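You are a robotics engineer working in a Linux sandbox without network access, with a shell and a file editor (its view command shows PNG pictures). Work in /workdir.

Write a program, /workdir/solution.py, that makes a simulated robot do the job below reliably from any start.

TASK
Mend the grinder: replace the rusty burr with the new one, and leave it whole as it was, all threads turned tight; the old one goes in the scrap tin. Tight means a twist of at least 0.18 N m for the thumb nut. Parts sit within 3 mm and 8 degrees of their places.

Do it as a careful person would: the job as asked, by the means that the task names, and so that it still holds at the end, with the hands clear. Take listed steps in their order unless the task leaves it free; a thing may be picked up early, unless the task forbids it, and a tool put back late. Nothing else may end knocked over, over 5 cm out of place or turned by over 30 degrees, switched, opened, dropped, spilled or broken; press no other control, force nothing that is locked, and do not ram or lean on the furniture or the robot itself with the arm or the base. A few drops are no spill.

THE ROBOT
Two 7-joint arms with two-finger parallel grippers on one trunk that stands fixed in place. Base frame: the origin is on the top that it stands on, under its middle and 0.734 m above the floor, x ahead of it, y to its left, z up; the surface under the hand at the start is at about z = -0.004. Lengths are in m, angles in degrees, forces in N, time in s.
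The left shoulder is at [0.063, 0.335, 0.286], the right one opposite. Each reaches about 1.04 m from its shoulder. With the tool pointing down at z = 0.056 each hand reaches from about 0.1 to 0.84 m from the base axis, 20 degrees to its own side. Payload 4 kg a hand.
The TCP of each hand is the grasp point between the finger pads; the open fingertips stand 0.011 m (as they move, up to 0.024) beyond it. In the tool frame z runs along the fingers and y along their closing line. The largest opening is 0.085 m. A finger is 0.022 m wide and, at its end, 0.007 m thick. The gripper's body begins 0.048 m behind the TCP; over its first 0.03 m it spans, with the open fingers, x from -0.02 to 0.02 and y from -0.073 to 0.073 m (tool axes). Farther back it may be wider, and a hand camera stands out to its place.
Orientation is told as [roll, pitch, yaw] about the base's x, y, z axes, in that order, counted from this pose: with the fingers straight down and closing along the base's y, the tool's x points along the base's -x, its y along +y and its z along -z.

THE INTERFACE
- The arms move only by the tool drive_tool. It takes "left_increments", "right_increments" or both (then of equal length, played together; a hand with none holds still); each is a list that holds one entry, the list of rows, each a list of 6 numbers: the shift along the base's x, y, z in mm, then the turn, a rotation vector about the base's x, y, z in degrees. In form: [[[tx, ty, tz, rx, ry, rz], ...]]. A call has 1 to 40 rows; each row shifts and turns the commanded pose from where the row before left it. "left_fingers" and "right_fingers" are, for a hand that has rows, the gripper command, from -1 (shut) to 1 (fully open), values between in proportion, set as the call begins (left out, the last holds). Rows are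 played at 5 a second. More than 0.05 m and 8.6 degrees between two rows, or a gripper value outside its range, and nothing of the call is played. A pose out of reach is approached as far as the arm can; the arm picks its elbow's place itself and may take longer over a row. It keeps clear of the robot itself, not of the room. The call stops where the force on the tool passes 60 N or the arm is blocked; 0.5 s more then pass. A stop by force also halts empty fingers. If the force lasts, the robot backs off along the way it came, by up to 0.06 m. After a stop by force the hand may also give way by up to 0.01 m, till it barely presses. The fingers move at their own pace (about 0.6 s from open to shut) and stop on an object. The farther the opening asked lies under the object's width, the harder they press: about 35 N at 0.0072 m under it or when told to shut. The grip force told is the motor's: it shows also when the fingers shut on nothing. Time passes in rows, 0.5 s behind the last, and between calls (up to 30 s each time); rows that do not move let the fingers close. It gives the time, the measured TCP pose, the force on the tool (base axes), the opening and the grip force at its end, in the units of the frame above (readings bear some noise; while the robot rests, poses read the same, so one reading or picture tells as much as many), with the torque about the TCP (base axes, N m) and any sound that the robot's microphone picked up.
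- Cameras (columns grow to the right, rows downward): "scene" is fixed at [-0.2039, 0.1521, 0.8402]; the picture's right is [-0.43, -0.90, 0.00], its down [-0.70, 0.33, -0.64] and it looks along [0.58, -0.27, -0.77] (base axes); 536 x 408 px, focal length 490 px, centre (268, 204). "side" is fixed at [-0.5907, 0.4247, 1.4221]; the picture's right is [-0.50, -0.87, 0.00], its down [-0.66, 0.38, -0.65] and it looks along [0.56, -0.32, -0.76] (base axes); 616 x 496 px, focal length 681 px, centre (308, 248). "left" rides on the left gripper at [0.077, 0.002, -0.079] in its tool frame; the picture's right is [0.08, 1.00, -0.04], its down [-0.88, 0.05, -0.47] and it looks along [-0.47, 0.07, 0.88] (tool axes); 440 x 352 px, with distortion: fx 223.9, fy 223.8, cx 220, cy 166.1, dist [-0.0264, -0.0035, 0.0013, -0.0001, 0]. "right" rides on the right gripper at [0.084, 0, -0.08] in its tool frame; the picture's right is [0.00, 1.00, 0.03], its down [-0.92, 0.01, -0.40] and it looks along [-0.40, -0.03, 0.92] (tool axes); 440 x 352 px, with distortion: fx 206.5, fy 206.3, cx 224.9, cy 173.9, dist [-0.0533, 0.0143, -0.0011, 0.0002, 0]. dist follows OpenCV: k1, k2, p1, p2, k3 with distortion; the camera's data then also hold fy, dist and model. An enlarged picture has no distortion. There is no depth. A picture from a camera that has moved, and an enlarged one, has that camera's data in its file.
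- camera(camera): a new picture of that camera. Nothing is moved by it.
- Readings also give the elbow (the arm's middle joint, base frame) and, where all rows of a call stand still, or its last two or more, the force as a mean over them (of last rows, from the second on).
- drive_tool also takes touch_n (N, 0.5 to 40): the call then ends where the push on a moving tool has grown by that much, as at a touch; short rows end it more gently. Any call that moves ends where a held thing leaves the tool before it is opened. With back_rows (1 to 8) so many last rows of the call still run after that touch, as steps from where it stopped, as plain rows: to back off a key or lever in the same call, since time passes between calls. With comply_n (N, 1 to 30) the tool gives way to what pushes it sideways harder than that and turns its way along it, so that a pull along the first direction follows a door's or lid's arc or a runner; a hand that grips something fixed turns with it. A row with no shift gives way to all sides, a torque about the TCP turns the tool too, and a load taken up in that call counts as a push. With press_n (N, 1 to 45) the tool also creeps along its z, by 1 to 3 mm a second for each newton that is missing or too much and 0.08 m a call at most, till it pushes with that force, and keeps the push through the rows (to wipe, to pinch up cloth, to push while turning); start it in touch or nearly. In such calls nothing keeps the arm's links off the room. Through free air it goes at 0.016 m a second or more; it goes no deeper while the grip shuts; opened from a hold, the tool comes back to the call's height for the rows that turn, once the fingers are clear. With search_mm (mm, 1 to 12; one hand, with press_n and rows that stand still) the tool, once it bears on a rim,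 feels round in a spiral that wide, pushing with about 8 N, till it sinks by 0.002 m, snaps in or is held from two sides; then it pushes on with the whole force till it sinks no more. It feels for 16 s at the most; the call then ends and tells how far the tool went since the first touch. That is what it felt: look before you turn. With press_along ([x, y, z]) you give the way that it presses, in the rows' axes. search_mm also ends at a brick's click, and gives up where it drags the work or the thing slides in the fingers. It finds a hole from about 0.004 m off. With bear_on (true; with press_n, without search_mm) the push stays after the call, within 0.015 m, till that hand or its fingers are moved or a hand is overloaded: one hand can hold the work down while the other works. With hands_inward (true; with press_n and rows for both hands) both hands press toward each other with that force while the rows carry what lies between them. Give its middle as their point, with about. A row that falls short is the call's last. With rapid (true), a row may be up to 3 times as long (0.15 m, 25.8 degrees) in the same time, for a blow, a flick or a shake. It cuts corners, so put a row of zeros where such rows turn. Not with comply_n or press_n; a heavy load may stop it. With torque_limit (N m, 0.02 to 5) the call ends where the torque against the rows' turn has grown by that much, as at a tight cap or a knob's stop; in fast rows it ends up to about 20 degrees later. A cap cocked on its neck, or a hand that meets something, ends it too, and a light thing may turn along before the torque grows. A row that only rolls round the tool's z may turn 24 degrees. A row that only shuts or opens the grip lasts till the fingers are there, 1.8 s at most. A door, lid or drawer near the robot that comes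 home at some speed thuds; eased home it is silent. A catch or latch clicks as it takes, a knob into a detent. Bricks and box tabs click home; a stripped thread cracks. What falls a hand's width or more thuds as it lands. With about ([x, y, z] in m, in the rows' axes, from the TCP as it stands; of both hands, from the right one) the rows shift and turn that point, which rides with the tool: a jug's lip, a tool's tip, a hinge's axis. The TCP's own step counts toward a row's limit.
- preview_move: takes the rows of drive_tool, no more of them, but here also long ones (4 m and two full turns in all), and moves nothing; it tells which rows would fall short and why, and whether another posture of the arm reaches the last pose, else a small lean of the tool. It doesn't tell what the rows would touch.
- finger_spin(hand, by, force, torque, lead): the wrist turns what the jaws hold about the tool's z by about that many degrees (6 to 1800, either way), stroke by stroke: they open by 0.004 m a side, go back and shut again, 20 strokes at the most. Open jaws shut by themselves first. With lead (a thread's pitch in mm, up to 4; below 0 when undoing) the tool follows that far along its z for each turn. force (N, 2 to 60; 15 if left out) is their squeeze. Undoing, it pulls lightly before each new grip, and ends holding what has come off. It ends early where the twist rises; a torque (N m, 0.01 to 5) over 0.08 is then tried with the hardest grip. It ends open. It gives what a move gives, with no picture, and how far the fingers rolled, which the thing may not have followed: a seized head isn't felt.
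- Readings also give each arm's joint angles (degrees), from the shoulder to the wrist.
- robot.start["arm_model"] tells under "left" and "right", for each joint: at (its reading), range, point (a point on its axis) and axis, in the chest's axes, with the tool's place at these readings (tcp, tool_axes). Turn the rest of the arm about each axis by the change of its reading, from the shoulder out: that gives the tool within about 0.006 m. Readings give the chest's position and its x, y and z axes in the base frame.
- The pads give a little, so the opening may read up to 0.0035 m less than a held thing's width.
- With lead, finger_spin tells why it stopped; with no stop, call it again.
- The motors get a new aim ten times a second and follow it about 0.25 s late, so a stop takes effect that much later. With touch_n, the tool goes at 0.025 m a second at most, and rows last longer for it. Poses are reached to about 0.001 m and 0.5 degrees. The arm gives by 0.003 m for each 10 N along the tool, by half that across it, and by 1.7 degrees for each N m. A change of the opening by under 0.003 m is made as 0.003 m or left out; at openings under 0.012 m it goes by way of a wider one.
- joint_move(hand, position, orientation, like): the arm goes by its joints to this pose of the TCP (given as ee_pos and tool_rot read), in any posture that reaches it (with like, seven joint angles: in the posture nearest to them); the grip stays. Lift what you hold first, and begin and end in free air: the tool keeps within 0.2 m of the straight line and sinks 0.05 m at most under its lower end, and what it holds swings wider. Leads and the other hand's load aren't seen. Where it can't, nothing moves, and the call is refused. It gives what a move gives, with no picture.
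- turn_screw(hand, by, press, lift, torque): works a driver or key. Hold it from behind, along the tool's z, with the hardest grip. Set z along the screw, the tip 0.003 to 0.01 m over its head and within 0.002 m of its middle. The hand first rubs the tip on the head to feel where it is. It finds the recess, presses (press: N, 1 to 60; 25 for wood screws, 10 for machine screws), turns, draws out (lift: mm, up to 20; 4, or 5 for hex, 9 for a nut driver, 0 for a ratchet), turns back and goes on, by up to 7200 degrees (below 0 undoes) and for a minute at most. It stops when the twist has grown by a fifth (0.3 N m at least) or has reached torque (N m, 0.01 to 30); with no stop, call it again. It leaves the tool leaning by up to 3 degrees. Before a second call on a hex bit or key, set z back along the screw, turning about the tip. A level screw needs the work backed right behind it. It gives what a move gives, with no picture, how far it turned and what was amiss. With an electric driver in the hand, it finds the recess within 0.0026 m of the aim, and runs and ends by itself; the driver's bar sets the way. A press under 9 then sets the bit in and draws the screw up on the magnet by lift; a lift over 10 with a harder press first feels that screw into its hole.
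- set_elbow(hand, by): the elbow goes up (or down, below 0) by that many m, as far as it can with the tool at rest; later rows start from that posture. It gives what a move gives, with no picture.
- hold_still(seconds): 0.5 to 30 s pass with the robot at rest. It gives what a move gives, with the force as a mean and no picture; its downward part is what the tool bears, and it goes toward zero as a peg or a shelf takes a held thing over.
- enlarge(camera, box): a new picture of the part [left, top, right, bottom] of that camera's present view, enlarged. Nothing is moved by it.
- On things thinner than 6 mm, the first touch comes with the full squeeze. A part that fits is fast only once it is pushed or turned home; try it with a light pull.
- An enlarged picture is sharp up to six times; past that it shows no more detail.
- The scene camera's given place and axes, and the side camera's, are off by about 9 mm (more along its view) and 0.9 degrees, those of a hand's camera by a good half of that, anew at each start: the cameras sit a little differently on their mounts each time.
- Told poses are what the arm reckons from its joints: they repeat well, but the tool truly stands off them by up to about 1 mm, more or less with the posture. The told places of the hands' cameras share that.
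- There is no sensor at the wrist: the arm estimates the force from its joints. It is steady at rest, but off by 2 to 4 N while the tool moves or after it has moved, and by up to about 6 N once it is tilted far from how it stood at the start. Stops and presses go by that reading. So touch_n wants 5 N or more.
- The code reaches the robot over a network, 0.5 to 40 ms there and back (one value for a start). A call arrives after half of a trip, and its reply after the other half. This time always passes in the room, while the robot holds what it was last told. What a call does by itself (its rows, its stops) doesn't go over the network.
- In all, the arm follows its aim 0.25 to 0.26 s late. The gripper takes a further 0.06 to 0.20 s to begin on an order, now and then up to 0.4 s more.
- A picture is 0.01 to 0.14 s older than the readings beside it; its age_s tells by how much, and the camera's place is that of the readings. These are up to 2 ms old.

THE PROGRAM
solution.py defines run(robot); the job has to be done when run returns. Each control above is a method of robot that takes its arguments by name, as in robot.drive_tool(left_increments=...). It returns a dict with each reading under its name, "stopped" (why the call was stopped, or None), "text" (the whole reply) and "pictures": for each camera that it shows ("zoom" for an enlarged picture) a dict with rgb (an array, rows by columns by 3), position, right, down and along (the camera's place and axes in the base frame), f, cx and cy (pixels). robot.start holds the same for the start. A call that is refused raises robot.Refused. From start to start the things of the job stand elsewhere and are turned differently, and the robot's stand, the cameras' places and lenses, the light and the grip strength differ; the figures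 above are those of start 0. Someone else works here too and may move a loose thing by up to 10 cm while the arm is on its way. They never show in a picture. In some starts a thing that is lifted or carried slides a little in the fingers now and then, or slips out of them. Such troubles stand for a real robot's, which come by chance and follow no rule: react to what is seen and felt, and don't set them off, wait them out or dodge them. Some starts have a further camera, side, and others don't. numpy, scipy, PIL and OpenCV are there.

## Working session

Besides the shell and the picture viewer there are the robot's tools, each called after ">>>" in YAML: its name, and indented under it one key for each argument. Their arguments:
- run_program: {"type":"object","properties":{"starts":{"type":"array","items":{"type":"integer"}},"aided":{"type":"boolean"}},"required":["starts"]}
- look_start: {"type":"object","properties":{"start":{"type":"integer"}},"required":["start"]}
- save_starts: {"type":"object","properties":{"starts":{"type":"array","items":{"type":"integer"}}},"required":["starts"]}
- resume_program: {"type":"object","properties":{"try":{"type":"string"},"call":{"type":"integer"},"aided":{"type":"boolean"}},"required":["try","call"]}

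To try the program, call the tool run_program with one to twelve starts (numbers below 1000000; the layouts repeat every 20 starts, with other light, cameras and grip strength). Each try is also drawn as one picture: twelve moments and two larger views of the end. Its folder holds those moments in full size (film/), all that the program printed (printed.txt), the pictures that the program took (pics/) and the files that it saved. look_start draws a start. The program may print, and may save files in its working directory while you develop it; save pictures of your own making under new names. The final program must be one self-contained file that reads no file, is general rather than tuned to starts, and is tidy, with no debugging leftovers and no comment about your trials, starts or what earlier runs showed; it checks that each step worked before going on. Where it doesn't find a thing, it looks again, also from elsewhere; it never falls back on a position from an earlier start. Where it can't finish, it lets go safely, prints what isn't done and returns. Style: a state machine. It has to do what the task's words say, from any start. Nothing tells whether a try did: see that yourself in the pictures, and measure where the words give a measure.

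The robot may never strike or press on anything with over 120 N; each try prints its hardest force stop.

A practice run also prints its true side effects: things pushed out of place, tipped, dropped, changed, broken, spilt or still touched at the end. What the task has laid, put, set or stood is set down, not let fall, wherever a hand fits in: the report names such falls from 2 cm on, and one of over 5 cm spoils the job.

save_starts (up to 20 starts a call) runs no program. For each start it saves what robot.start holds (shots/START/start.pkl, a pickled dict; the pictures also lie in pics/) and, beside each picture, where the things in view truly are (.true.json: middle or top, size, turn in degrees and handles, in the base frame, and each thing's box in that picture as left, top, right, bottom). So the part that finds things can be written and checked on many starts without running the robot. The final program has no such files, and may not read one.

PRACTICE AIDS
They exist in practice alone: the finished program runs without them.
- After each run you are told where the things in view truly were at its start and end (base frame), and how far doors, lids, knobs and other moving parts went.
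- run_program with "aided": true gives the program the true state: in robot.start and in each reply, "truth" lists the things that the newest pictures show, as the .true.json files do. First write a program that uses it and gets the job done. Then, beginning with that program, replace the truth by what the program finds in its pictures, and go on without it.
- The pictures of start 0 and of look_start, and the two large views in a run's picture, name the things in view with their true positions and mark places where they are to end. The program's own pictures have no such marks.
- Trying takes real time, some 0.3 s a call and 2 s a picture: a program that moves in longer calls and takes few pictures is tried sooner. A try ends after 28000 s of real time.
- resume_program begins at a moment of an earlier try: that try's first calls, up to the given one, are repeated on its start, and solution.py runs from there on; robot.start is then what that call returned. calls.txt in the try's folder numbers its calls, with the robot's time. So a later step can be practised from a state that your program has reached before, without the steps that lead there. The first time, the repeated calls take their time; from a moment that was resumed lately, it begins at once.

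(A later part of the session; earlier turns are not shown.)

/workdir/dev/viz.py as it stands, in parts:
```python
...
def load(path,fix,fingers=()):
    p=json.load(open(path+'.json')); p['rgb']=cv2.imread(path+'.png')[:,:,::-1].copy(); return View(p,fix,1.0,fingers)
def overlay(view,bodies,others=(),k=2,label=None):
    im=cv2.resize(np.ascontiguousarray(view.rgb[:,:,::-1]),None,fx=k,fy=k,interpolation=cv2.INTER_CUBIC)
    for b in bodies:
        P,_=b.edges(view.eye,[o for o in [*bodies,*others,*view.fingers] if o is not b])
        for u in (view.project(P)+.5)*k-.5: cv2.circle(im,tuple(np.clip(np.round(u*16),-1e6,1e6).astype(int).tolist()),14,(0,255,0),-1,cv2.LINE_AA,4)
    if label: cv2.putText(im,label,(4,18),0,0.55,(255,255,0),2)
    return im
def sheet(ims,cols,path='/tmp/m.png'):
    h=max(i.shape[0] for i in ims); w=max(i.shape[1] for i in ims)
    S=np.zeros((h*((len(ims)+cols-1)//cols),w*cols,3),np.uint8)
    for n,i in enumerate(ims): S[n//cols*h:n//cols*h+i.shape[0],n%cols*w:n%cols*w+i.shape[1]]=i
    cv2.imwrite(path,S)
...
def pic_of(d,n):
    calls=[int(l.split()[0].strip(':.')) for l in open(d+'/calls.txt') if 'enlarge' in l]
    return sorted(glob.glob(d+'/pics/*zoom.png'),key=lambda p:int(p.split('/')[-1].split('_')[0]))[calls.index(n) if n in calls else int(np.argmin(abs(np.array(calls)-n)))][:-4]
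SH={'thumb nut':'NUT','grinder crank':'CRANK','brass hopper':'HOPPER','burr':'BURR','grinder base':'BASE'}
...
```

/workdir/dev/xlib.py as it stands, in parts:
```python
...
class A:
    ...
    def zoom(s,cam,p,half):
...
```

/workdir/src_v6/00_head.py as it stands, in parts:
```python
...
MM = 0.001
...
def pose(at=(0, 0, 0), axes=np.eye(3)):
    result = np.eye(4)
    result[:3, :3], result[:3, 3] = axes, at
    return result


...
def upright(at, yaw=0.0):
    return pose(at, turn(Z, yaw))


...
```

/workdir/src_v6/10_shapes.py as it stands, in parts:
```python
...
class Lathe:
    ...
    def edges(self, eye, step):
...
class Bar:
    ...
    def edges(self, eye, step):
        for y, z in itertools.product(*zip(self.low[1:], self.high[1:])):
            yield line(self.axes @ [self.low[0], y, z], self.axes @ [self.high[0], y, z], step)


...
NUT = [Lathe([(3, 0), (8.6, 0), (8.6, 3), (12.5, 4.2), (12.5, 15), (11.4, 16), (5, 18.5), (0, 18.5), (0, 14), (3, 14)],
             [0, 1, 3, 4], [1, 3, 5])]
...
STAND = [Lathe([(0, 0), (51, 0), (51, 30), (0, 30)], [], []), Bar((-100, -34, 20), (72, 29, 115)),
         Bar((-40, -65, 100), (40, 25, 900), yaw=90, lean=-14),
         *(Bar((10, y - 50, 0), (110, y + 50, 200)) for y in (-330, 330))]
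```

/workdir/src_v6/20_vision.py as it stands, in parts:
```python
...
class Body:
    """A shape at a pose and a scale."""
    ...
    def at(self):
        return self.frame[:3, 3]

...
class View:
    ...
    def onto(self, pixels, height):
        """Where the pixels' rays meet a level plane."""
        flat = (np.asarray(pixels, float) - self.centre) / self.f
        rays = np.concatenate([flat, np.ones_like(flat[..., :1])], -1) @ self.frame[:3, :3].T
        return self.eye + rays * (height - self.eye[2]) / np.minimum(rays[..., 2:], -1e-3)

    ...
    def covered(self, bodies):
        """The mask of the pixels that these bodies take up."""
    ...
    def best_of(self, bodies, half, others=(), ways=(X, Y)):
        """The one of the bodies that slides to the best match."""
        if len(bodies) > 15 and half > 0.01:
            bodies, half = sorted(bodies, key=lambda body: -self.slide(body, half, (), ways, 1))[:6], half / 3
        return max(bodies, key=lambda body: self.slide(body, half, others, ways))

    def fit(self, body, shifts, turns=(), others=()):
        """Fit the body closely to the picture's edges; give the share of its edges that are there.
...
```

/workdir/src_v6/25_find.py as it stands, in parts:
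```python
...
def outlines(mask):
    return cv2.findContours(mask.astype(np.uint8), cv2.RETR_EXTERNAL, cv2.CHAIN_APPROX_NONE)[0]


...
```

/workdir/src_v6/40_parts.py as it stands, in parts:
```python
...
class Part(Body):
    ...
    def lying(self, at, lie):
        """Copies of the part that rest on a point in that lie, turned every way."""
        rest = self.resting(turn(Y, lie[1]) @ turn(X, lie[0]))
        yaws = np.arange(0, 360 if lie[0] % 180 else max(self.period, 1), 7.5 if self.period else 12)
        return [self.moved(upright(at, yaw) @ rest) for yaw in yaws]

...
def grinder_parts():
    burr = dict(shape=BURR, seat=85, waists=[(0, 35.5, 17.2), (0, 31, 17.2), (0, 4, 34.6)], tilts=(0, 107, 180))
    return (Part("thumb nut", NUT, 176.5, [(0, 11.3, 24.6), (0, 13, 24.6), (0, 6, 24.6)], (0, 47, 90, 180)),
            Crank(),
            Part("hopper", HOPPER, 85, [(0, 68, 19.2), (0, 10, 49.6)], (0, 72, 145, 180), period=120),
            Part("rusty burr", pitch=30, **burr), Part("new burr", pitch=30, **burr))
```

View /tmp/m.png

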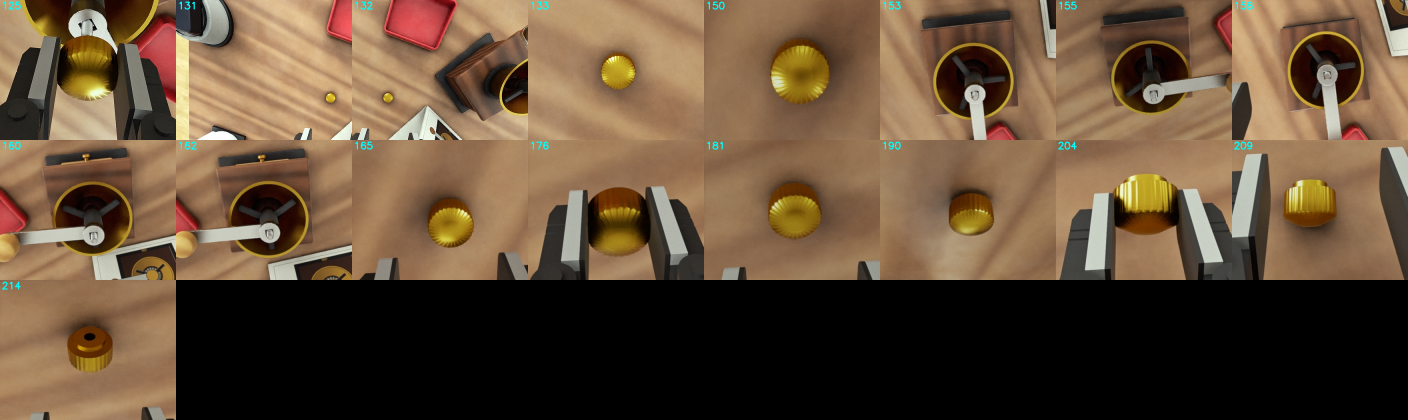

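```bash
cd /workdir/dev; ls -d ../runs/*/pics | sed 's/_start.*//' | sort | uniq -c | tr '\n' ' '; cat ../src/10_shapes.py | sed -n 1,112p; cat ../src/25_find.py | sed -n 1,60p
```

```text
     10 ../runs/033      11 ../runs/034      12 ../runs/036      12 ../runs/039 # ---------------------------------------------------------------- shapes (given in mm)

class Lathe:
    """A solid of revolution, from its closed (radius, height) outline.  rings number the corners
    that show as edges, sides the stretches whose silhouettes do."""

    def __init__(self, outline, rings, sides, x=0.0):
        self.outline = np.array(outline, float) * MM
        self.rings, self.sides, self.centre = rings, sides, X * x * MM

    @cached_property
    def mask(self):
        cells = np.round(self.outline / (0.1 * MM)).astype(np.int32) + 8
        mask = cv2.fillPoly(np.zeros(cells.max(0)[::-1] + 8, np.uint8), [cells], 1)
        mask[:, :8] = mask[:, 8:9]
        return cv2.erode(mask, np.ones((7, 7), np.uint8)) > 0

    def holds(self, points):
        points = points - self.centre
        cells = (np.stack([points[..., 2], norm(points[..., :2])], -1) / (0.1 * MM)).astype(int) + 8
        cells = np.clip(cells, 0, np.array(self.mask.shape) - 1)
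        return self.mask[cells[..., 0], cells[..., 1]]

    def distance(self, points):
        """From the cylinder round it."""
        points = points - self.centre
        (_, low), (radius, high) = self.outline.min(0), self.outline.max(0)
        return box_distance(np.stack([norm(points[..., :2]), points[..., 2]], -1), [-radius, low], [radius, high])

    @cached_property
    def pieces(self):
        """The corners of the convex pieces that make up its silhouette."""
        out = np.array([turn(Z, yaw)[:, 0] for yaw in np.arange(0, 360, 22.5)])
        rings = [self.centre + radius * out + height * Z for radius, height in self.outline]
        return np.concatenate([rings, np.roll(rings, 1, 0)], 1)

    def corners(self):
        return self.pieces[:, :16].reshape(-1, 3)

    def edges(self, eye, step):
        for radius, height in self.outline[self.rings]:
            angle = np.linspace(0, 2 * np.pi, max(16, int(2 * np.pi * radius / step)), endpoint=False)
            out = np.c_[np.cos(angle), np.sin(angle), 0 * angle]
            yield self.centre + radius * out + height * Z, np.cross(Z, out)
        eye = eye - self.centre
        for side in self.sides:
            (r0, z0), (r1, z1) = self.outline[side:side + 2]
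            cosine = (r0 + (r1 - r0) * (eye[2] - z0) / (z1 - z0)) / max(norm(eye[:2]), 1e-9)
            for sign in (-1, 1) if abs(cosine) < 0.95 else ():
                out = turn(Z, bearing(eye) + sign * np.degrees(np.arccos(cosine)))[:, 0]
                yield line(self.centre + r0 * out + z0 * Z, self.centre + r1 * out + z1 * Z, step)


class Bar:
    """A box from corner low to corner high, leant about x and turned about z."""

    def __init__(self, low, high, yaw=0.0, lean=0.0):
        self.low, self.high, self.axes = np.array(low) * MM, np.array(high) * MM, turn(Z, yaw) @ turn(X, lean)
        self.pieces = [self.corners()]

    def holds(self, points):
        points = points @ self.axes
        return np.all((points > self.low + 0.3 * MM) & (points < self.high - 0.3 * MM), -1)

    def distance(self, points):
        return box_distance(points @ self.axes, self.low, self.high)

    def corners(self):
        return grid(*zip(self.low, self.high)) @ self.axes.T

    def edges(self, eye, step):
        for y, z in itertools.product(*zip(self.low[1:], self.high[1:])):
            yield line(self.axes @ [self.low[0], y, z], self.axes @ [self.high[0], y, z], step)


def box_distance(points, low, high):
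    beyond = np.maximum(low - points, points - high)
    return norm(np.maximum(beyond, 0)) + np.minimum(beyond.max(-1), 0)


def line(a, b, step):
    count = max(2, int(norm(b - a) / step))
    return a + np.outer((np.arange(count) + 0.5) / count, b - a), np.tile(unit(b - a), (count, 1))


def tray(length, width):
    """The shape of a tin."""
    x, y = length / 2, width / 2
    return [Bar((-x, -y, 0), (x, y, 3)), *(Bar((2 - a, b - 3, 3), (a - 2, b, 27), yaw)
                                           for a, b, yaw in ((x, y, 0), (y, x, 90), (x, y, 180), (y, x, 270)))]


NUT = [Lathe([(3, 0), (8.6, 0), (8.6, 3), (12.5, 4.2), (12.5, 15), (11.4, 16), (5, 18.5), (0, 18.5), (0, 14), (3, 14)],
             [0, 1, 3, 4], [1, 3, 5])]
CRANK = [Lathe([(0, 0), (10.1, 0), (10.1, 11), (0, 11)], [1, 2], [1]),
         Lathe([(0, 3.5), (5.3, 3.5), (6.2, 9), (11, 13.5), (11, 25.5), (9.3, 28), (4.5, 31), (0, 31)],
               [3, 4], [2, 3, 5], x=80),
         Bar((8, -6.85, 0), (85, 6.85, 3.5)), *(Bar((-3.5, -3.5, 11), (3.5, 3.5, 11), yaw) for yaw in (0, 90))]
SPOKES = [Bar((10, -2.6, 47), (34, 2.6, 51), yaw) for yaw in (90, 210, 330)]
HOPPER = [Lathe([(21.2, 0), (24.8, 0), (24.8, 24), (43.35, 56), (40.3, 56), (21.2, 24)], [0, 1, 3, 4], [1, 2]),
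          Lathe([(5.2, 42), (9.6, 42), (9.6, 80), (5.2, 80)], [2, 3], [1]), *SPOKES]
BURR = [Lathe([(5.2, 0), (17.3, 0), (17.3, 8), (10.8, 20.3), (8.6, 21), (8.6, 37.7), (8, 38.5), (5.2, 38.5)],
              [0, 1, 2, 3, 5, 7], [2, 4])]
BASE = [Lathe([(25.5, 85), (29.7, 85), (29.7, 92.5), (25.5, 92.5)], [1, 2, 3], []),
        Lathe([(0, 85), (4.6, 85), (4.6, 165), (3, 165), (3, 177), (3, 187), (2, 188.3), (0, 188.3)], [6], [1, 4])]
CASE = [Bar((-65, -65, 0), (65, 65, 10)), Bar((-58, -58, 10), (58, 58, 85))]
LEAFLET = [Bar((-210, 0, 0), (210, 4, 305), lean=-29.8), Bar((-210, 0, 0), (210, 193, 4)),
           Bar((-190, 60, 0), (190, 193, 110)), Bar((-190, 110, 110), (190, 170, 200))]
STAND = [Lathe([(0, 0), (51, 0), (51, 30), (0, 30)], [], []), Bar((-100, -34, 20), (72, 29, 115)),
         Bar((-40, -65, 100), (40, 25, 900), yaw=90, lean=-14),
         *(Bar((10, y - 50, 0), (110, y + 50, 200)) for y in (-330, 330))]
# ---------------------------------------------------------------- colours

TINTS = (40, 40, 10)
REDS = grid((-5, 1, 7, 13), (0.62, 0.72, 0.82))  # hues and saturations
PALE = 0.11, 0.17, 0.23  # saturations up to which a patch may be paper
TIN_SIZE = 0.085, 0.111
STEEL = [value * (1 - warmth * np.array([0, 0.4, 0.7]))
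         for value, warmth in grid(range(40, 256, 4), np.linspace(0, 0.4, 21))]


def white_of(views):
    """The colour that white has in one camera's pictures."""
    pixels = np.vstack([view.rgb[::3, ::3].reshape(-1, 3) for view in views]).astype(float)
    white = pixels[pixels.min(1) >= np.percentile(pixels.min(1), 96)].mean(0)
    return white / white.max()


def hsv(view):
    return cv2.split(cv2.cvtColor(view.colours / 255, cv2.COLOR_RGB2HSV))


def coloured(view, colour):
    """The mask of the pixels that have about a colour's hue and saturation."""
    hue, saturation, value = hsv(view)
    mask = (abs(wrap(hue - colour[0] + 5)) < 13) & (saturation > 0.8 * colour[1]) & (value > 0.15)
    return cv2.morphologyEx(mask.astype(np.uint8), cv2.MORPH_CLOSE, np.ones((5, 5)))


def outlines(mask):
    return cv2.findContours(mask.astype(np.uint8), cv2.RETR_EXTERNAL, cv2.CHAIN_APPROX_NONE)[0]


def pale(view, limit):
    """The mask of the bright patches whose saturation is under a limit, with what is printed on them."""
    _, saturation, value = hsv(view)
    mask = cv2.morphologyEx(((saturation < limit) & (value > 0.4)).astype(np.uint8), cv2.MORPH_CLOSE, np.ones((7, 7)))
    return cv2.drawContours(mask, outlines(mask), -1, 1, cv2.FILLED)


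def find_leaflet(views, table):
    """The leaflet: its panel looks white from everywhere, and the space just round it does not."""
    masks = [np.mean([pale(view, limit) for limit in PALE], 0) for view in views]
    cell, reach = 6 * MM, 1.2
    ticks = span(reach, cell)

    def whiteness(height):
        votes = [view.sample(mask, grid(ticks, ticks, [table + height])) for view, mask in zip(views, masks)]
        yes, seen = sum(white * shown for white, shown in votes), sum(shown * 1 for _, shown in votes)
        layer = np.clip((yes - 2.0 * (seen - yes)) / np.maximum(seen, 2), -1, 1).reshape(len(ticks), -1)
        return cv2.GaussianBlur(layer, (0, 0), 1.3)

    inner, ends = np.linspace(-0.195, 0.195, 7), np.array([-0.228, 0.228])
    probes = [(height, across, 0.572 * height, weight) for height in (0.015, 0.09, 0.17, 0.25)
              for across, weight in ((inner, 1 / 56), (ends, -1 / 32))]
    probes += [(0.015, inner, -0.02, -1 / 56), (0.28, inner, 0.16, -1 / 56)]
    layers = {height: whiteness(height) for height in {probe[0] for probe in probes}}

    def best(places):
        score, (x, y, yaw) = np.zeros(len(places)), places.T
        cos, sin = np.cos(np.radians(yaw)), np.sin(np.radians(yaw))
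```

```bash
cd /workdir/dev; cat > t_flip.py <<'E'
from viz import *
d='/workdir/runs/039_start1010'
nut=grinder_parts()[0]; nut.scale=0.985; table=-0.007
ims=[]
for n in (133,150,165,181,190,209,214,377,463,466):
    v=load(pic_of(d,n),np.zeros(6)); at=v.onto(v.size/2,table+0.009); at[2]=table
    if n==209: at=v.onto([190,170],table+.012); at[2]=table
    out=[]
    for lie in nut.lies:
        b=v.best_of(nut.lying(at,lie),0.014); s=v.fit(b,np.diag([.002,.002,MM]),np.diag([1.5,1.5,4]))
        ne=len(b.edges(v.eye)[0]); out.append('%d: %.2f n%d -> %.2f'%(lie[0],s,ne,s+.25*np.log(ne+1)))
        if lie[0] in (0,180): ims.append(overlay(v,[b],k=1,label='%d %d %.2f'%(n,lie[0],s))[0:300,80:360])
    print(n,' | '.join(out))
sheet(ims,6)
E
python t_flip.py
```

```text
133 0: 0.91 n116 -> 2.10 | 47: 0.58 n118 -> 1.78 | 90: 0.42 n133 -> 1.65 | 180: 0.63 n182 -> 1.93
150 0: 0.71 n114 -> 1.90 | 47: 0.60 n129 -> 1.82 | 90: 0.33 n177 -> 1.63 | 180: 0.65 n178 -> 1.95
165 0: 0.90 n117 -> 2.09 | 47: 0.73 n114 -> 1.91 | 90: 0.49 n124 -> 1.70 | 180: 0.61 n182 -> 1.91
181 0: 0.97 n117 -> 2.16 | 47: 0.70 n113 -> 1.88 | 90: 0.66 n129 -> 1.88 | 180: 0.71 n182 -> 2.02
190 0: 0.89 n131 -> 2.11 | 47: 0.83 n105 -> 2.00 | 90: 0.59 n123 -> 1.79 | 180: 0.64 n169 -> 1.93
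209 0: 0.60 n113 -> 1.78 | 47: 0.43 n124 -> 1.64 | 90: 0.52 n133 -> 1.74 | 180: 0.49 n178 -> 1.79
214 0: 0.61 n122 -> 1.81 | 47: 0.72 n103 -> 1.88 | 90: 0.98 n126 -> 2.19 | 180: 0.58 n182 -> 1.88
377 0: 0.91 n117 -> 2.11 | 47: 0.70 n116 -> 1.89 | 90: 0.62 n126 -> 1.84 | 180: 0.93 n180 -> 2.23
463 0: 0.93 n116 -> 2.12 | 47: 0.75 n114 -> 1.93 | 90: 0.51 n167 -> 1.79 | 180: 0.99 n181 -> 2.29
466 0: 0.84 n116 -> 2.04 | 47: 0.75 n114 -> 1.93 | 90: 0.46 n172 -> 1.75 | 180: 0.96 n181 -> 2.26
```

View /tmp/m.png

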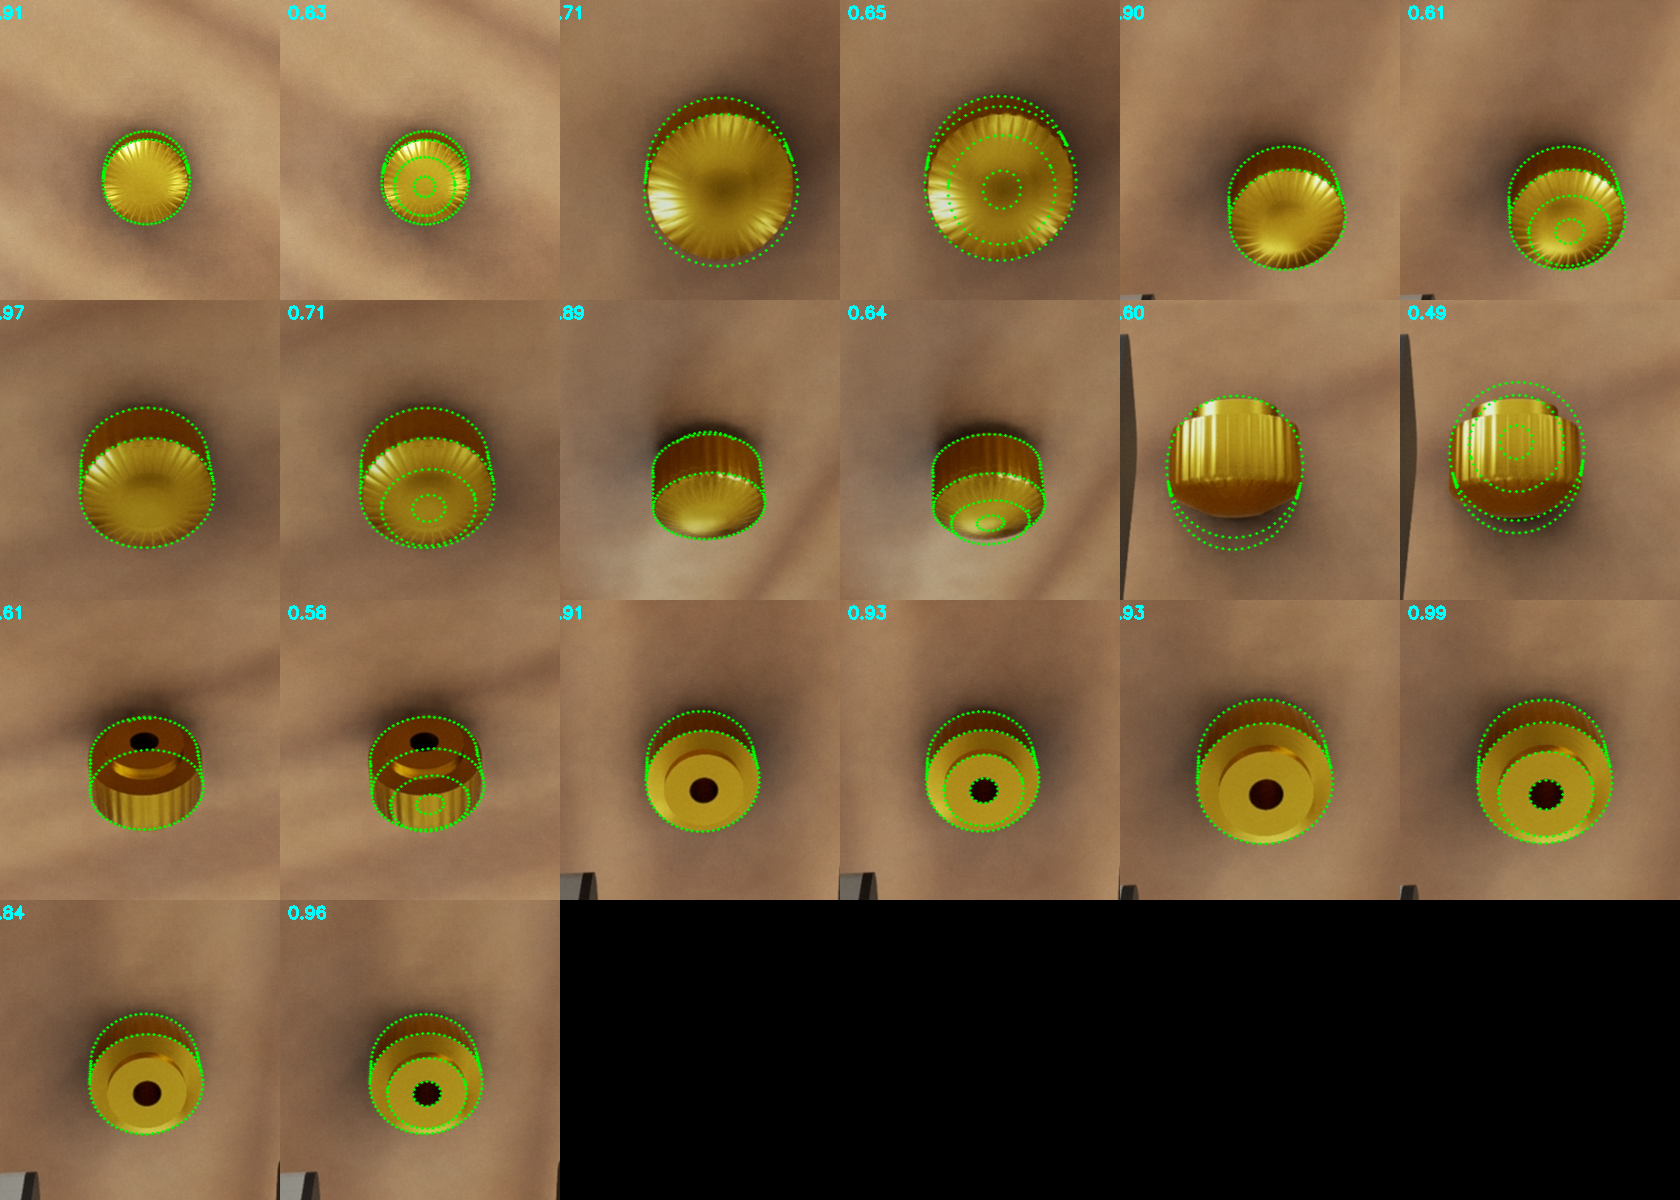

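```bash
cd /workdir/dev; python - <<'E'
from viz import *
d='/workdir/runs/039_start1017'
ps=sorted(glob.glob(d+'/pics/*zoom.png'),key=lambda p:int(p.split('/')[-1].split('_')[0]))
calls=[int(l.split()[0]) for l in open(d+'/calls.txt') if 'enlarge' in l]
ims=[]
for p,c in zip(ps,calls):
    if 100<=c:
        im=cv2.imread(p); cv2.putText(im,str(c),(4,32),0,1.2,(255,255,0),3); ims.append(cv2.resize(im,None,fx=.4,fy=.4,interpolation=cv2.INTER_AREA))
print(len(ims)); sheet(ims[:63],9)
E
cat ../src/30_arm.py
```

```text
611
# ---------------------------------------------------------------- arms

PAD = 0.016  # a part is gripped this far beyond the TCP
GAP = 0.003  # the least room that a hand wants
REST = np.zeros((2, 6))  # rows that let the arm come to rest


class Trouble(Exception):
    """A step did not work."""


class NoWay(Trouble):
    """A hand cannot get to a pose; it has not moved."""


class Limb(Body):
    """A part of the robot itself."""


def tool_pose(at, yaw, pitch=0.0, beyond=0.0):
    """The tool pose that has its point beyond the TCP at a place.  Pitch raises the camera."""
    axes = turn(Z, yaw) @ turn(Y, pitch) @ np.diag([-1, 1, -1])
    return pose(at - beyond * axes[:, 2], axes)


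def heading(tool):
    return bearing(tool[:3, 1]) - 90


def straight(a, b, step=0.04):
    """Poses from a (left out) to b, each within one row of the last."""
    shift, twist = b[:3, 3] - a[:3, 3], turn_between(a, b)
    count = int(max(norm(shift) / step, norm(twist) / 8)) + 1
    return [pose(a[:3, 3] + shift * part, turn(twist, part) @ a[:3, :3]) for part in np.arange(1, count + 1) / count]


def rod(a, b, radius):
    end = norm(b - a) / MM + 45
    axes = Rotation.align_vectors([b - a], [Z])[0].as_matrix()
    return Limb([Lathe([(0, -45), (radius, -45), (radius, end), (0, end)], [], [])], pose(a, axes))


def fingers(opening):
    """The fingers' shape in the tool frame."""
    half = opening / 2 / MM
    tip = 24.5 - 57 + np.sqrt(57 ** 2 - (half - 5) ** 2)
    return [Bar((-wide, half + inner, tip - back), (wide, half + outer, tip - front), yaw) for yaw in (0, 180)
            for wide, inner, outer, back, front in ((12, -0.3, 9, 40, -1), (9, 6, 16, 60, 10), (20, 4, 32, 75, 40))]


def hand_balls(opening):
    """Balls (x, y, z, radius) in the tool frame that cover pads, fingers, body, wrist and camera."""
    half = opening / 2
    pads = [(x, half + y, z, radius) for x in (-0.005, 0.005)
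            for y, z, radius in ((0.0035, 0.017, 0.0075), (0.005, 0.004, 0.009), (0.007, -0.011, 0.011))]
    finger = np.array([*pads, (0, half + 0.016, -0.034, 0.022), (0, 0.030 + half / 2, -0.064, 0.026)])
    return np.vstack([finger, finger * [1, -1, 1, 1], grid([0], [0], span(0.08, 0.04) - 0.18, [0.046]),
                      (0.085, 0, -0.09, 0.034), (0.06, 0, -0.13, 0.036)])


class Arm:
    """One arm with its gripper and its hand camera."""

    def __init__(self, robot, side):
        self.robot, self.side, self.reading = robot, side, robot.start
        model = robot.start["arm_model"][side]
        joints = np.array(model["point"])
        self.shoulder = robot.start["chest position"] + np.r_[joints[0, :2], joints[1, 2]]
        self.links = norm(np.diff([joints[1], joints[3], joints[5], model["tcp"]], axis=0))
        self.mirror = np.array([1, np.sign(self.shoulder[1]), 1])
        self.swing = np.sign(model["axis"][0][2])
        aside = self.mirror * [0.2, 0.6, 0.43]
        self.home = tool_pose(aside, self.easy_yaw(aside))
        self.fix, self.white, self.calibrated = np.zeros(6), np.ones(3), False
        self.snags = []  # poses at which the arm got stuck
        self.lens = View(robot.start["pictures"][side], self.fix)
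        self.lens.told = inverse(self.tool) @ self.lens.told
        self.take(robot.start)

    # readings

    def take(self, reading):
        """Take over a reading after which the commanded pose, aim, is the measured one."""
        self.reading = reading
        self.aim, self.samples = self.tool, 1

    def read(self, name):
        return np.array(self.reading[f"{self.side}_{name}"])

    @property
    def tool(self):
        axes = Rotation.from_euler("xyz", self.read("tool_rot"), degrees=True).as_matrix()
        return pose(self.read("ee_pos"), axes @ np.diag([-1, 1, -1]))

    @property
    def opening(self):
        return float(self.read("gripper_width"))

    @property
    def twist(self):
        return float(self.read("ft_torque")[2])

    @property
    def bent_back(self):
        """Whether the shoulder or the wrist has bent over backward."""
        angles = self.read("joint angles")
        return angles[5] < 0 or angles[1] < -15 and abs(angles[2]) > 90

    @property
    def wound(self):
        """Whether a joint that rolls is at its end."""
        return abs(self.read("joint angles")[::2]).max() > 173

    def bodies(self):
        """This arm, as something for the other to keep clear of."""
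        chain = [self.shoulder * [1, 1, 0], self.shoulder, self.read("elbow"),
                 carry(self.tool, -Z * self.links[2]), self.tool[:3, 3]]
        return [rod(*link) for link in zip(chain, chain[1:], (59, 59, 55, 50))]

    # pictures

    def picture(self, box):
        picture = self.robot.enlarge(camera=self.side, box=[int(edge) for edge in box])["pictures"]["zoom"]
        return View(picture, self.fix, self.white, [Body(fingers(self.opening), self.tool)])

    def look(self, body, margin):
        """An enlarged view of a body and a margin round it."""
        near = carry(inverse(self.tool), body.corners())[:, None] + margin * unit(grid(*[(-1, 0, 1)] * 3))
        pixels = np.clip(self.lens.project(near).reshape(-1, 2), 0, self.lens.size)
        half = np.clip(np.max(np.ptp(pixels, axis=0) / self.lens.size), 0.18, 1) * self.lens.size / 2
        middle = np.clip((pixels.min(0) + pixels.max(0)) / 2, half, self.lens.size - half)
        return self.picture([*(middle - half), *(middle + half)])

    def look_round(self):
        """Two views that cover all that the fingers leave free."""
        return [self.picture(np.multiply(box, np.tile(self.lens.size, 2)))
                for box in ((0, 0, 0.6, 0.6), (0.4, 0, 1, 0.6))]

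    # planning

    def easy_yaw(self, at):
        """The yaw with the wrist in the middle of its range: the camera faces the shoulder."""
        return bearing(at - self.shoulder) + 180

    def posture(self, tools, sway=0.0):
        """Elbow, wrist and the joints' least distance from their limits, with the elbow swayed so far from up."""
        upper, fore, hand = self.links
        ahead, along = tools[:, :3, 0], tools[:, :3, 2]
        wrist = tools[:, :3, 3] - hand * along
        far, out = norm(wrist - self.shoulder), unit(wrist - self.shoulder)
        cosine = np.clip((upper ** 2 + far ** 2 - fore ** 2) / (2 * upper * far), -1, 1)[:, None]
        up = Rotation.from_rotvec(out * sway, degrees=True).apply(unit(Z - out * out[:, 2:]))
        elbow = self.shoulder + upper * (cosine * out + np.sqrt(1 - cosine ** 2) * up)
        forearm = unit(wrist - elbow)
        fold = np.degrees(np.arccos(np.clip((far ** 2 - upper ** 2 - fore ** 2) / (2 * upper * fore), -1, 1)))
        bend = np.degrees(np.arccos((forearm * along).sum(1)))
        roll = bearing([(forearm * ahead).sum(1), (forearm * tools[:, :3, 1]).sum(1)])
        snags = [norm((tools - snag)[:, :3, 3]) / MM + 90 * norm(ahead - snag[:3, 0]) - 30 for snag in self.snags]
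        return elbow, wrist, np.min([fold - 15, 141 - fold, bend - 10, 114 - bend, (175 - abs(roll)) / 2, *snags,
                                     165 - abs(bearing(out.T)), (far * norm(out[:, :2]) - 0.15) / (3 * MM)], 0)

    def elbow_room(self, tools, bodies, sway):
        """For each tool pose, the gap between the swayed arm and the things that the robot does not dodge itself."""
        elbow, wrist, _ = self.posture(tools, sway)
        centres = np.vstack([np.linspace(wrist, elbow, 8), np.linspace(elbow, self.shoulder, 8)[1:-2]])
        gaps = [body.distance(centres).min(0) - 0.064 for body in bodies if not isinstance(body, Limb)]
        return np.min([np.ones(len(tools)), *gaps], 0)

    def room(self, tools, opening, bodies, load=()):
        """For each tool pose, the gap between the bodies and the hand, its load and the arm."""
        elbow, wrist, _ = self.posture(tools)
        balls = np.vstack([hand_balls(opening), np.c_[np.reshape(load, (-1, 3)), np.zeros(len(load))]])
        centres = np.hstack([balls[:, :3] @ tools[:, :3, :3].transpose(0, 2, 1) + tools[:, None, :3, 3],
                             np.linspace(wrist, elbow, 7, axis=1)])
        gaps = np.min([body.distance(centres) - np.r_[balls[:, 3], [0.052] * 7] for body in bodies], (0, 2))
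        return np.min([gaps, *(self.elbow_room(tools, bodies, sway) for sway in (-25, 25))], 0)

    def merit(self, tools, rise, opening, bodies, gap=GAP, load=()):
        """How well the tool can go to each pose and straight up from it: under 0 not, 1 with ease."""
        ups = np.unique(np.linspace(0, rise, 4))
        tools = np.array([shifted(tool, Z * up) for tool in tools for up in ups])
        ease = np.array([self.posture(tools)[2] / 25, (self.room(tools, opening, bodies, load) - gap) / 0.03])
        ease = ease.reshape(2, -1, len(ups)).min(2)
        return np.minimum(ease.min(0), 1) + 0.02 * np.clip(ease, 0, 3).sum(0) * (ease.min(0) > 0)

    def arc(self, a, b, height, bulge):
        """Poses from over a to over b: round the shoulder, at that height at least, and within reach."""
        outs = [(tool[:3, 3] - self.shoulder)[:2] for tool in (a, b)]
        yaws = [bearing(out) + 180 + wrap(heading(tool) - bearing(out) - 180) for out, tool in zip(outs, (a, b))]
        leans = [pose(axes=turn(Z, -yaw) @ tool[:3, :3]) for yaw, tool in zip(yaws, (a, b))]
        ends = np.array([[bearing(out), norm(out), max(tool[2, 3], height) - self.shoulder[2], yaw]
                         for out, tool, yaw in zip(outs, (a, b), yaws)])
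        count = int(max(*abs(ends[1] - ends[0]) / [3, 0.025, 0.025, 7], abs(bulge) / 0.01)) + 2
        for part in np.linspace(0, 1, count):
            angle, far, up, yaw = ends[0] + part * (ends[1] - ends[0])
            out, axes = turn(Z, angle)[:, 0], turn(Z, yaw) @ turn(turn_between(*leans), part) @ leans[0][:3, :3]
            at = (far + bulge * np.sin(np.pi * part)) * out + up * Z
            wrist = at - self.links[2] * axes[:, 2]
            beyond = norm(wrist[:2]) - np.sqrt(max((self.links[:2].sum() - 0.014) ** 2 - wrist[2] ** 2, 0))
            yield pose(self.shoulder + at - max(beyond, 0) * unit(wrist * [1, 1, 0]), axes)

    def route(self, start, goal, bodies, load):
        """The lowest way up, across and down that is in reach and clear of the bodies."""
        routes = []
        for height, bulge in itertools.product(np.arange(min(start[2, 3], goal[2, 3]), 0.48, 0.03), (0, 0.1, -0.1)):
            corners = [start, *self.arc(start, goal, height, bulge), goal]
            path = np.array([start] + [tool for a, b in zip(corners, corners[1:]) for tool in straight(a, b)])
            room, ease = self.room(path, self.opening, bodies, load), self.posture(path)[2]
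            need = np.min([room[end] - 0.003 + 0.2 * norm(path[:, :2, 3] - path[end, :2, 3]) for end in (0, -1)], 0)
            strain = max(min(0, ease[0] - 1) - ease.min(), 0)
            routes.append((min((room - np.minimum(need, 0.03)).min(), 0) - 0.005 * strain, path[1:]))
            if routes[-1][0] == 0:
                break
        spare, path = max(routes, key=lambda entry: entry[0], default=(-1, None))
        if spare < -0.018:
            raise NoWay("there is no clear way for the hand")
        return path

    # moves

    def drive(self, rows, opening=None, **options):
        """Play rows of shifts (m) and turns; give why they were stopped, if they were."""
        if opening is not None:
            options[f"{self.side}_fingers"] = float(np.clip(opening / 0.0425 - 1, -1, 1))
        for some in np.split(np.array(rows), range(40, len(rows), 40)):
            options[f"{self.side}_increments"] = [(some / [MM, MM, MM, 1, 1, 1]).tolist()]
            self.reading = self.robot.drive_tool(**options)
            for row in some:
                self.aim = shifted(turned(self.aim, row[3:], self.aim[:3, 3]), row[:3])
            astray = norm((self.tool - self.aim)[:3, 3]) > 0.005 or norm(turn_between(self.tool, self.aim)) > 3
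            if self.reading["stopped"] or astray or "press_n" in options:
                self.take(self.reading)
                return self.reading["stopped"] or "the hand did not follow"
        return None

    def follow(self, path, **options):
        path = [self.aim, *straight(self.aim, path[0]), *path[1:]]
        rows = [np.r_[b[:3, 3] - a[:3, 3], turn_between(a, b)] for a, b in zip(path, path[1:])]
        return self.drive([*rows, *REST], **options)

    def go(self, path, **options):
        """Follow a path through free air.  The poses reached scatter round the aim, which their mean corrects."""
        stopped = self.follow(path, **options)
        if stopped:
            raise Trouble(stopped)
        shift, twist = (self.tool - self.aim)[:3, 3], turn_between(self.aim, self.tool)
        self.samples = min(self.samples + 1, 8) if norm(shift) < 1.6 * MM and norm(twist) < 1.2 else 1
        self.aim = shifted(turned(self.aim, twist / self.samples, self.aim[:3, 3]), shift / self.samples)

    def move(self, goal, step=0.03, **options):
        self.go(straight(self.aim, goal, step), **options)

    def rise(self, by, step=0.015, **options):
        self.move(shifted(self.aim, Z * by), step, **options)

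    def feel(self, goal, step=0.002, force=6):
        """Move gently up or down; tell whether something was touched.  A touch leaves the aim on its line."""
        touched = bool(self.follow(straight(self.aim, goal, step), touch_n=force))
        if touched and norm((self.tool - goal)[:2, 3]) < 0.003 and norm(turn_between(self.tool, goal)) < 2:
            self.aim = shifted(goal, Z * (self.tool - goal)[2, 3])
        return touched

    def roll(self, angle, rise=0.0, step=23.5):
        """Turn about the tool's own axis, counterclockwise from above."""
        count = int(abs(angle) / step) + 1
        stopped = self.drive([np.r_[Z * rise, -self.aim[:3, 2] * angle] / count] * count)
        if stopped:
            raise Trouble(stopped)

    def jaws(self, opening):
        self.drive(REST[:1], opening)

    def raise_elbow(self, sag):
        """Put the elbow up again if it has sunk by more than that."""
        if self.posture(self.tool[None])[0][0, 2] - self.read("elbow")[2] > sag:
            self.take(self.robot.set_elbow(hand=self.side, by=0.2))

    def travel(self, goal, bodies, load):
        """Go to a pose.  The elbow sways on the way: where that matters, stop often to put it up."""
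        try:
            path = self.route(self.aim, goal, bodies, load)
        except NoWay:
            path = np.vstack([self.route(*ends, bodies, load) for ends in ((self.aim, self.home), (self.home, goal))])
        free = all(min(self.posture(path, sway)[2].min(), self.elbow_room(path, bodies, sway).min()) > 0
                   for sway in span(75, 15))
        for leg in np.array_split(path, 1 if free else len(path) // 6 + 1):
            self.raise_elbow(0.12 if free else 0.035)
            opening = self.opening
            try:
                self.go(leg)
            except Trouble:
                if abs(self.opening - opening) < 0.003:
                    self.snags.append(self.tool)
                raise

    def stow(self):
        """Go home by the joints, into a posture with each of them near its middle."""
        at = self.home[:3, 3]
        self.take(self.robot.joint_move(
            hand=self.side, position=at.tolist(), orientation=[0, 0, float(wrap(self.easy_yaw(at)))],
            like=[float(self.swing * bearing(at - self.shoulder)), 0, 0, 87, 0, 93, 0]))
```

View /tmp/m.png

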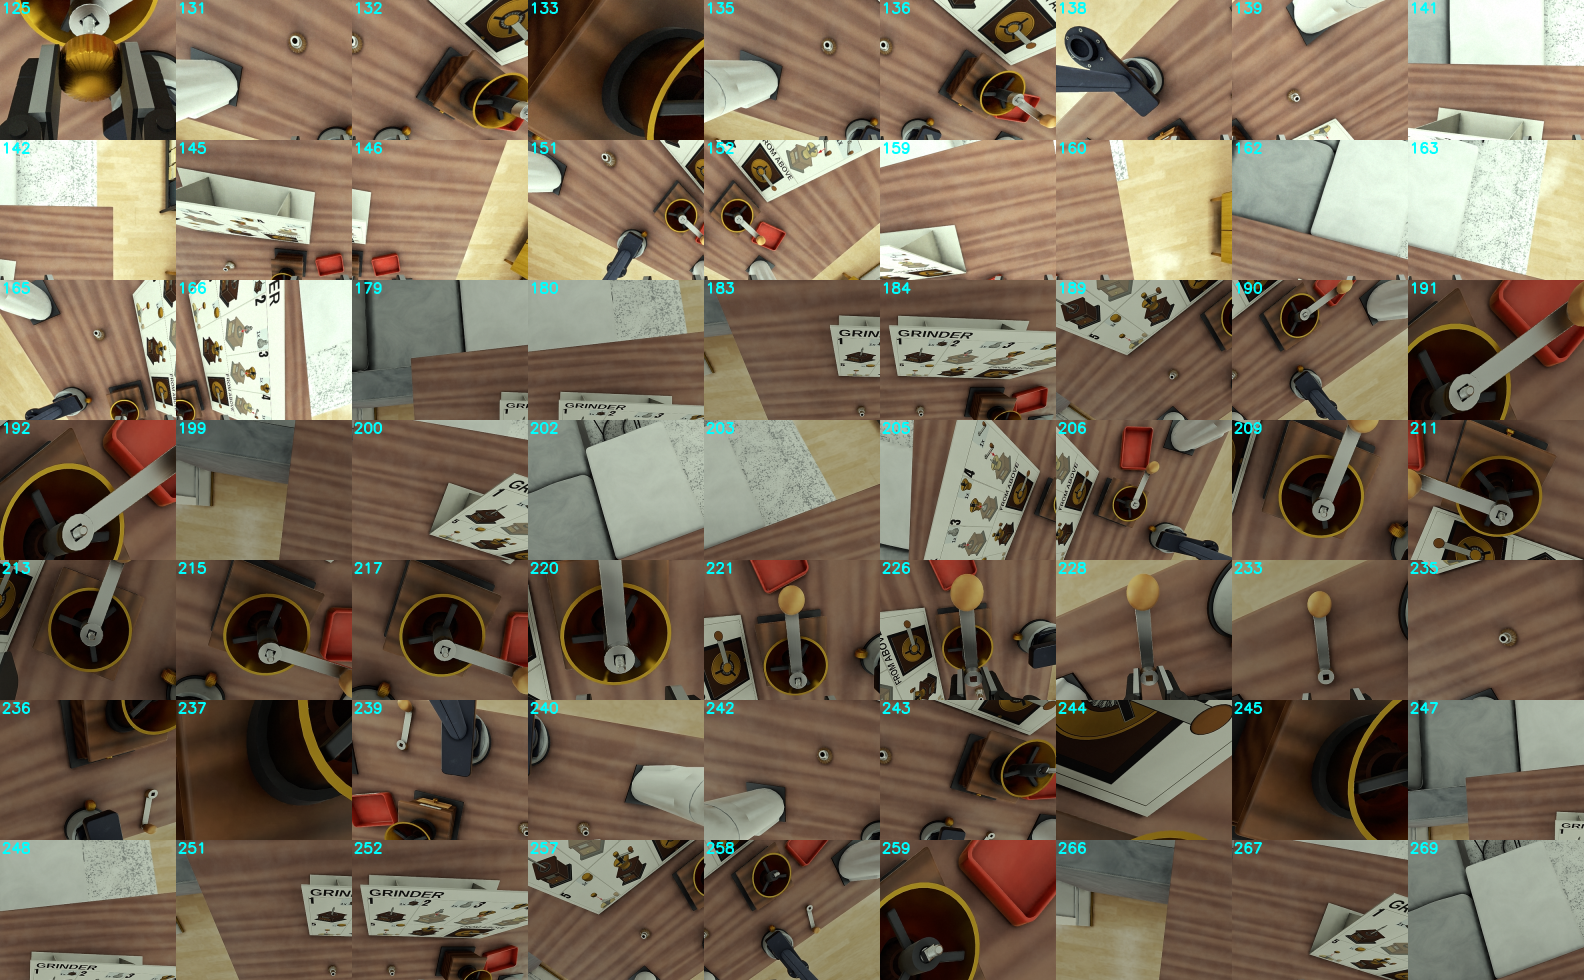

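```bash
cd /workdir/dev; cat slips.py | head -30; ls ../runs | sed 's/_start.*//' | uniq -c | tr '\n' ' '; python - <<'E'
from viz import *
d='/workdir/runs/039_start1017'
ims=[]
st=Body(STAND,pose())
for n in (132,138,190,206,236,239,258,215):
    v=load(pic_of(d,n),np.zeros(6)); im=overlay(v,[Body(NUT,upright([.058,-.019,0]))],k=1,label=str(n))
    for s in STAND[:3]: cv2.drawContours(im,outlines(v.covered([Body([s],pose())])),-1,(0,0,255),1)
    ims.append(im)
sheet(ims,4)
E
```

```text
import glob,re,pickle,sys,numpy as np
np.set_printoptions(precision=0,suppress=True)
N={'thumb nut':'thumb nut','crank':'grinder crank','hopper':'brass hopper','rusty burr':'rusty burr','new burr':'burr'}
for d in sorted(glob.glob('/workdir/runs/%s_start*'%sys.argv[1])):
    try: L=open(d+'/log.txt').read().split('\n')
    except: continue
    if any('TEST DROP' in l for l in L): continue
    part=None;prev=None;cur=None;held=False
    for l in L:
        w=l.split()
        if 'STATE' in l:
            part=' '.join(w[4:-3]); st=w[3]
            if st=='lift': held=True
            if st in('check','approach'): held=False
        m=re.search(r'drive \w (\d+) .*?\[([-\d. ]+)\].* w ([\d.]+)',l)
        if m:
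            prev,cur=cur,(np.array(m.group(2).split(),float),float(m.group(3)))
            if held and prev and prev[1]>10 and cur[1]<prev[1]-5:
                n=int(w[0]); held=False; T=None
                for f in sorted(glob.glob(d+'/fits/*.pkl'),key=lambda f:int(re.search(r'fits/(\d+)',f).group(1))):
                    if int(re.search(r'fits/(\d+)',f).group(1))>n:
                        t=pickle.load(open(f,'rb'))['truth'].get(N[part])
                        if t and t['n']>n: T=t;break
                r=re.search(r'row (\d+)',l)
                print(d.split('/')[-1],n,part,st,'row',r and r.group(1),'/',m.group(1),prev[0],'->',cur[0],'rests',T and (np.array(T['centre'])*1000,T['tilt']))
      1 002       1 003       1 004       1 005       1 006       1 007       1 008       1 009       1 010       1 011       1 012       1 013       1 014       1 015      10 016       1 017       1 018       4 019       1 020       8 021       4 022       4 023       1 024       8 025       4 026      10 027      10 028      10 029       8 030       8 031      10 032      10 033      12 034      12 036      12 037       8 038      12 039 
```

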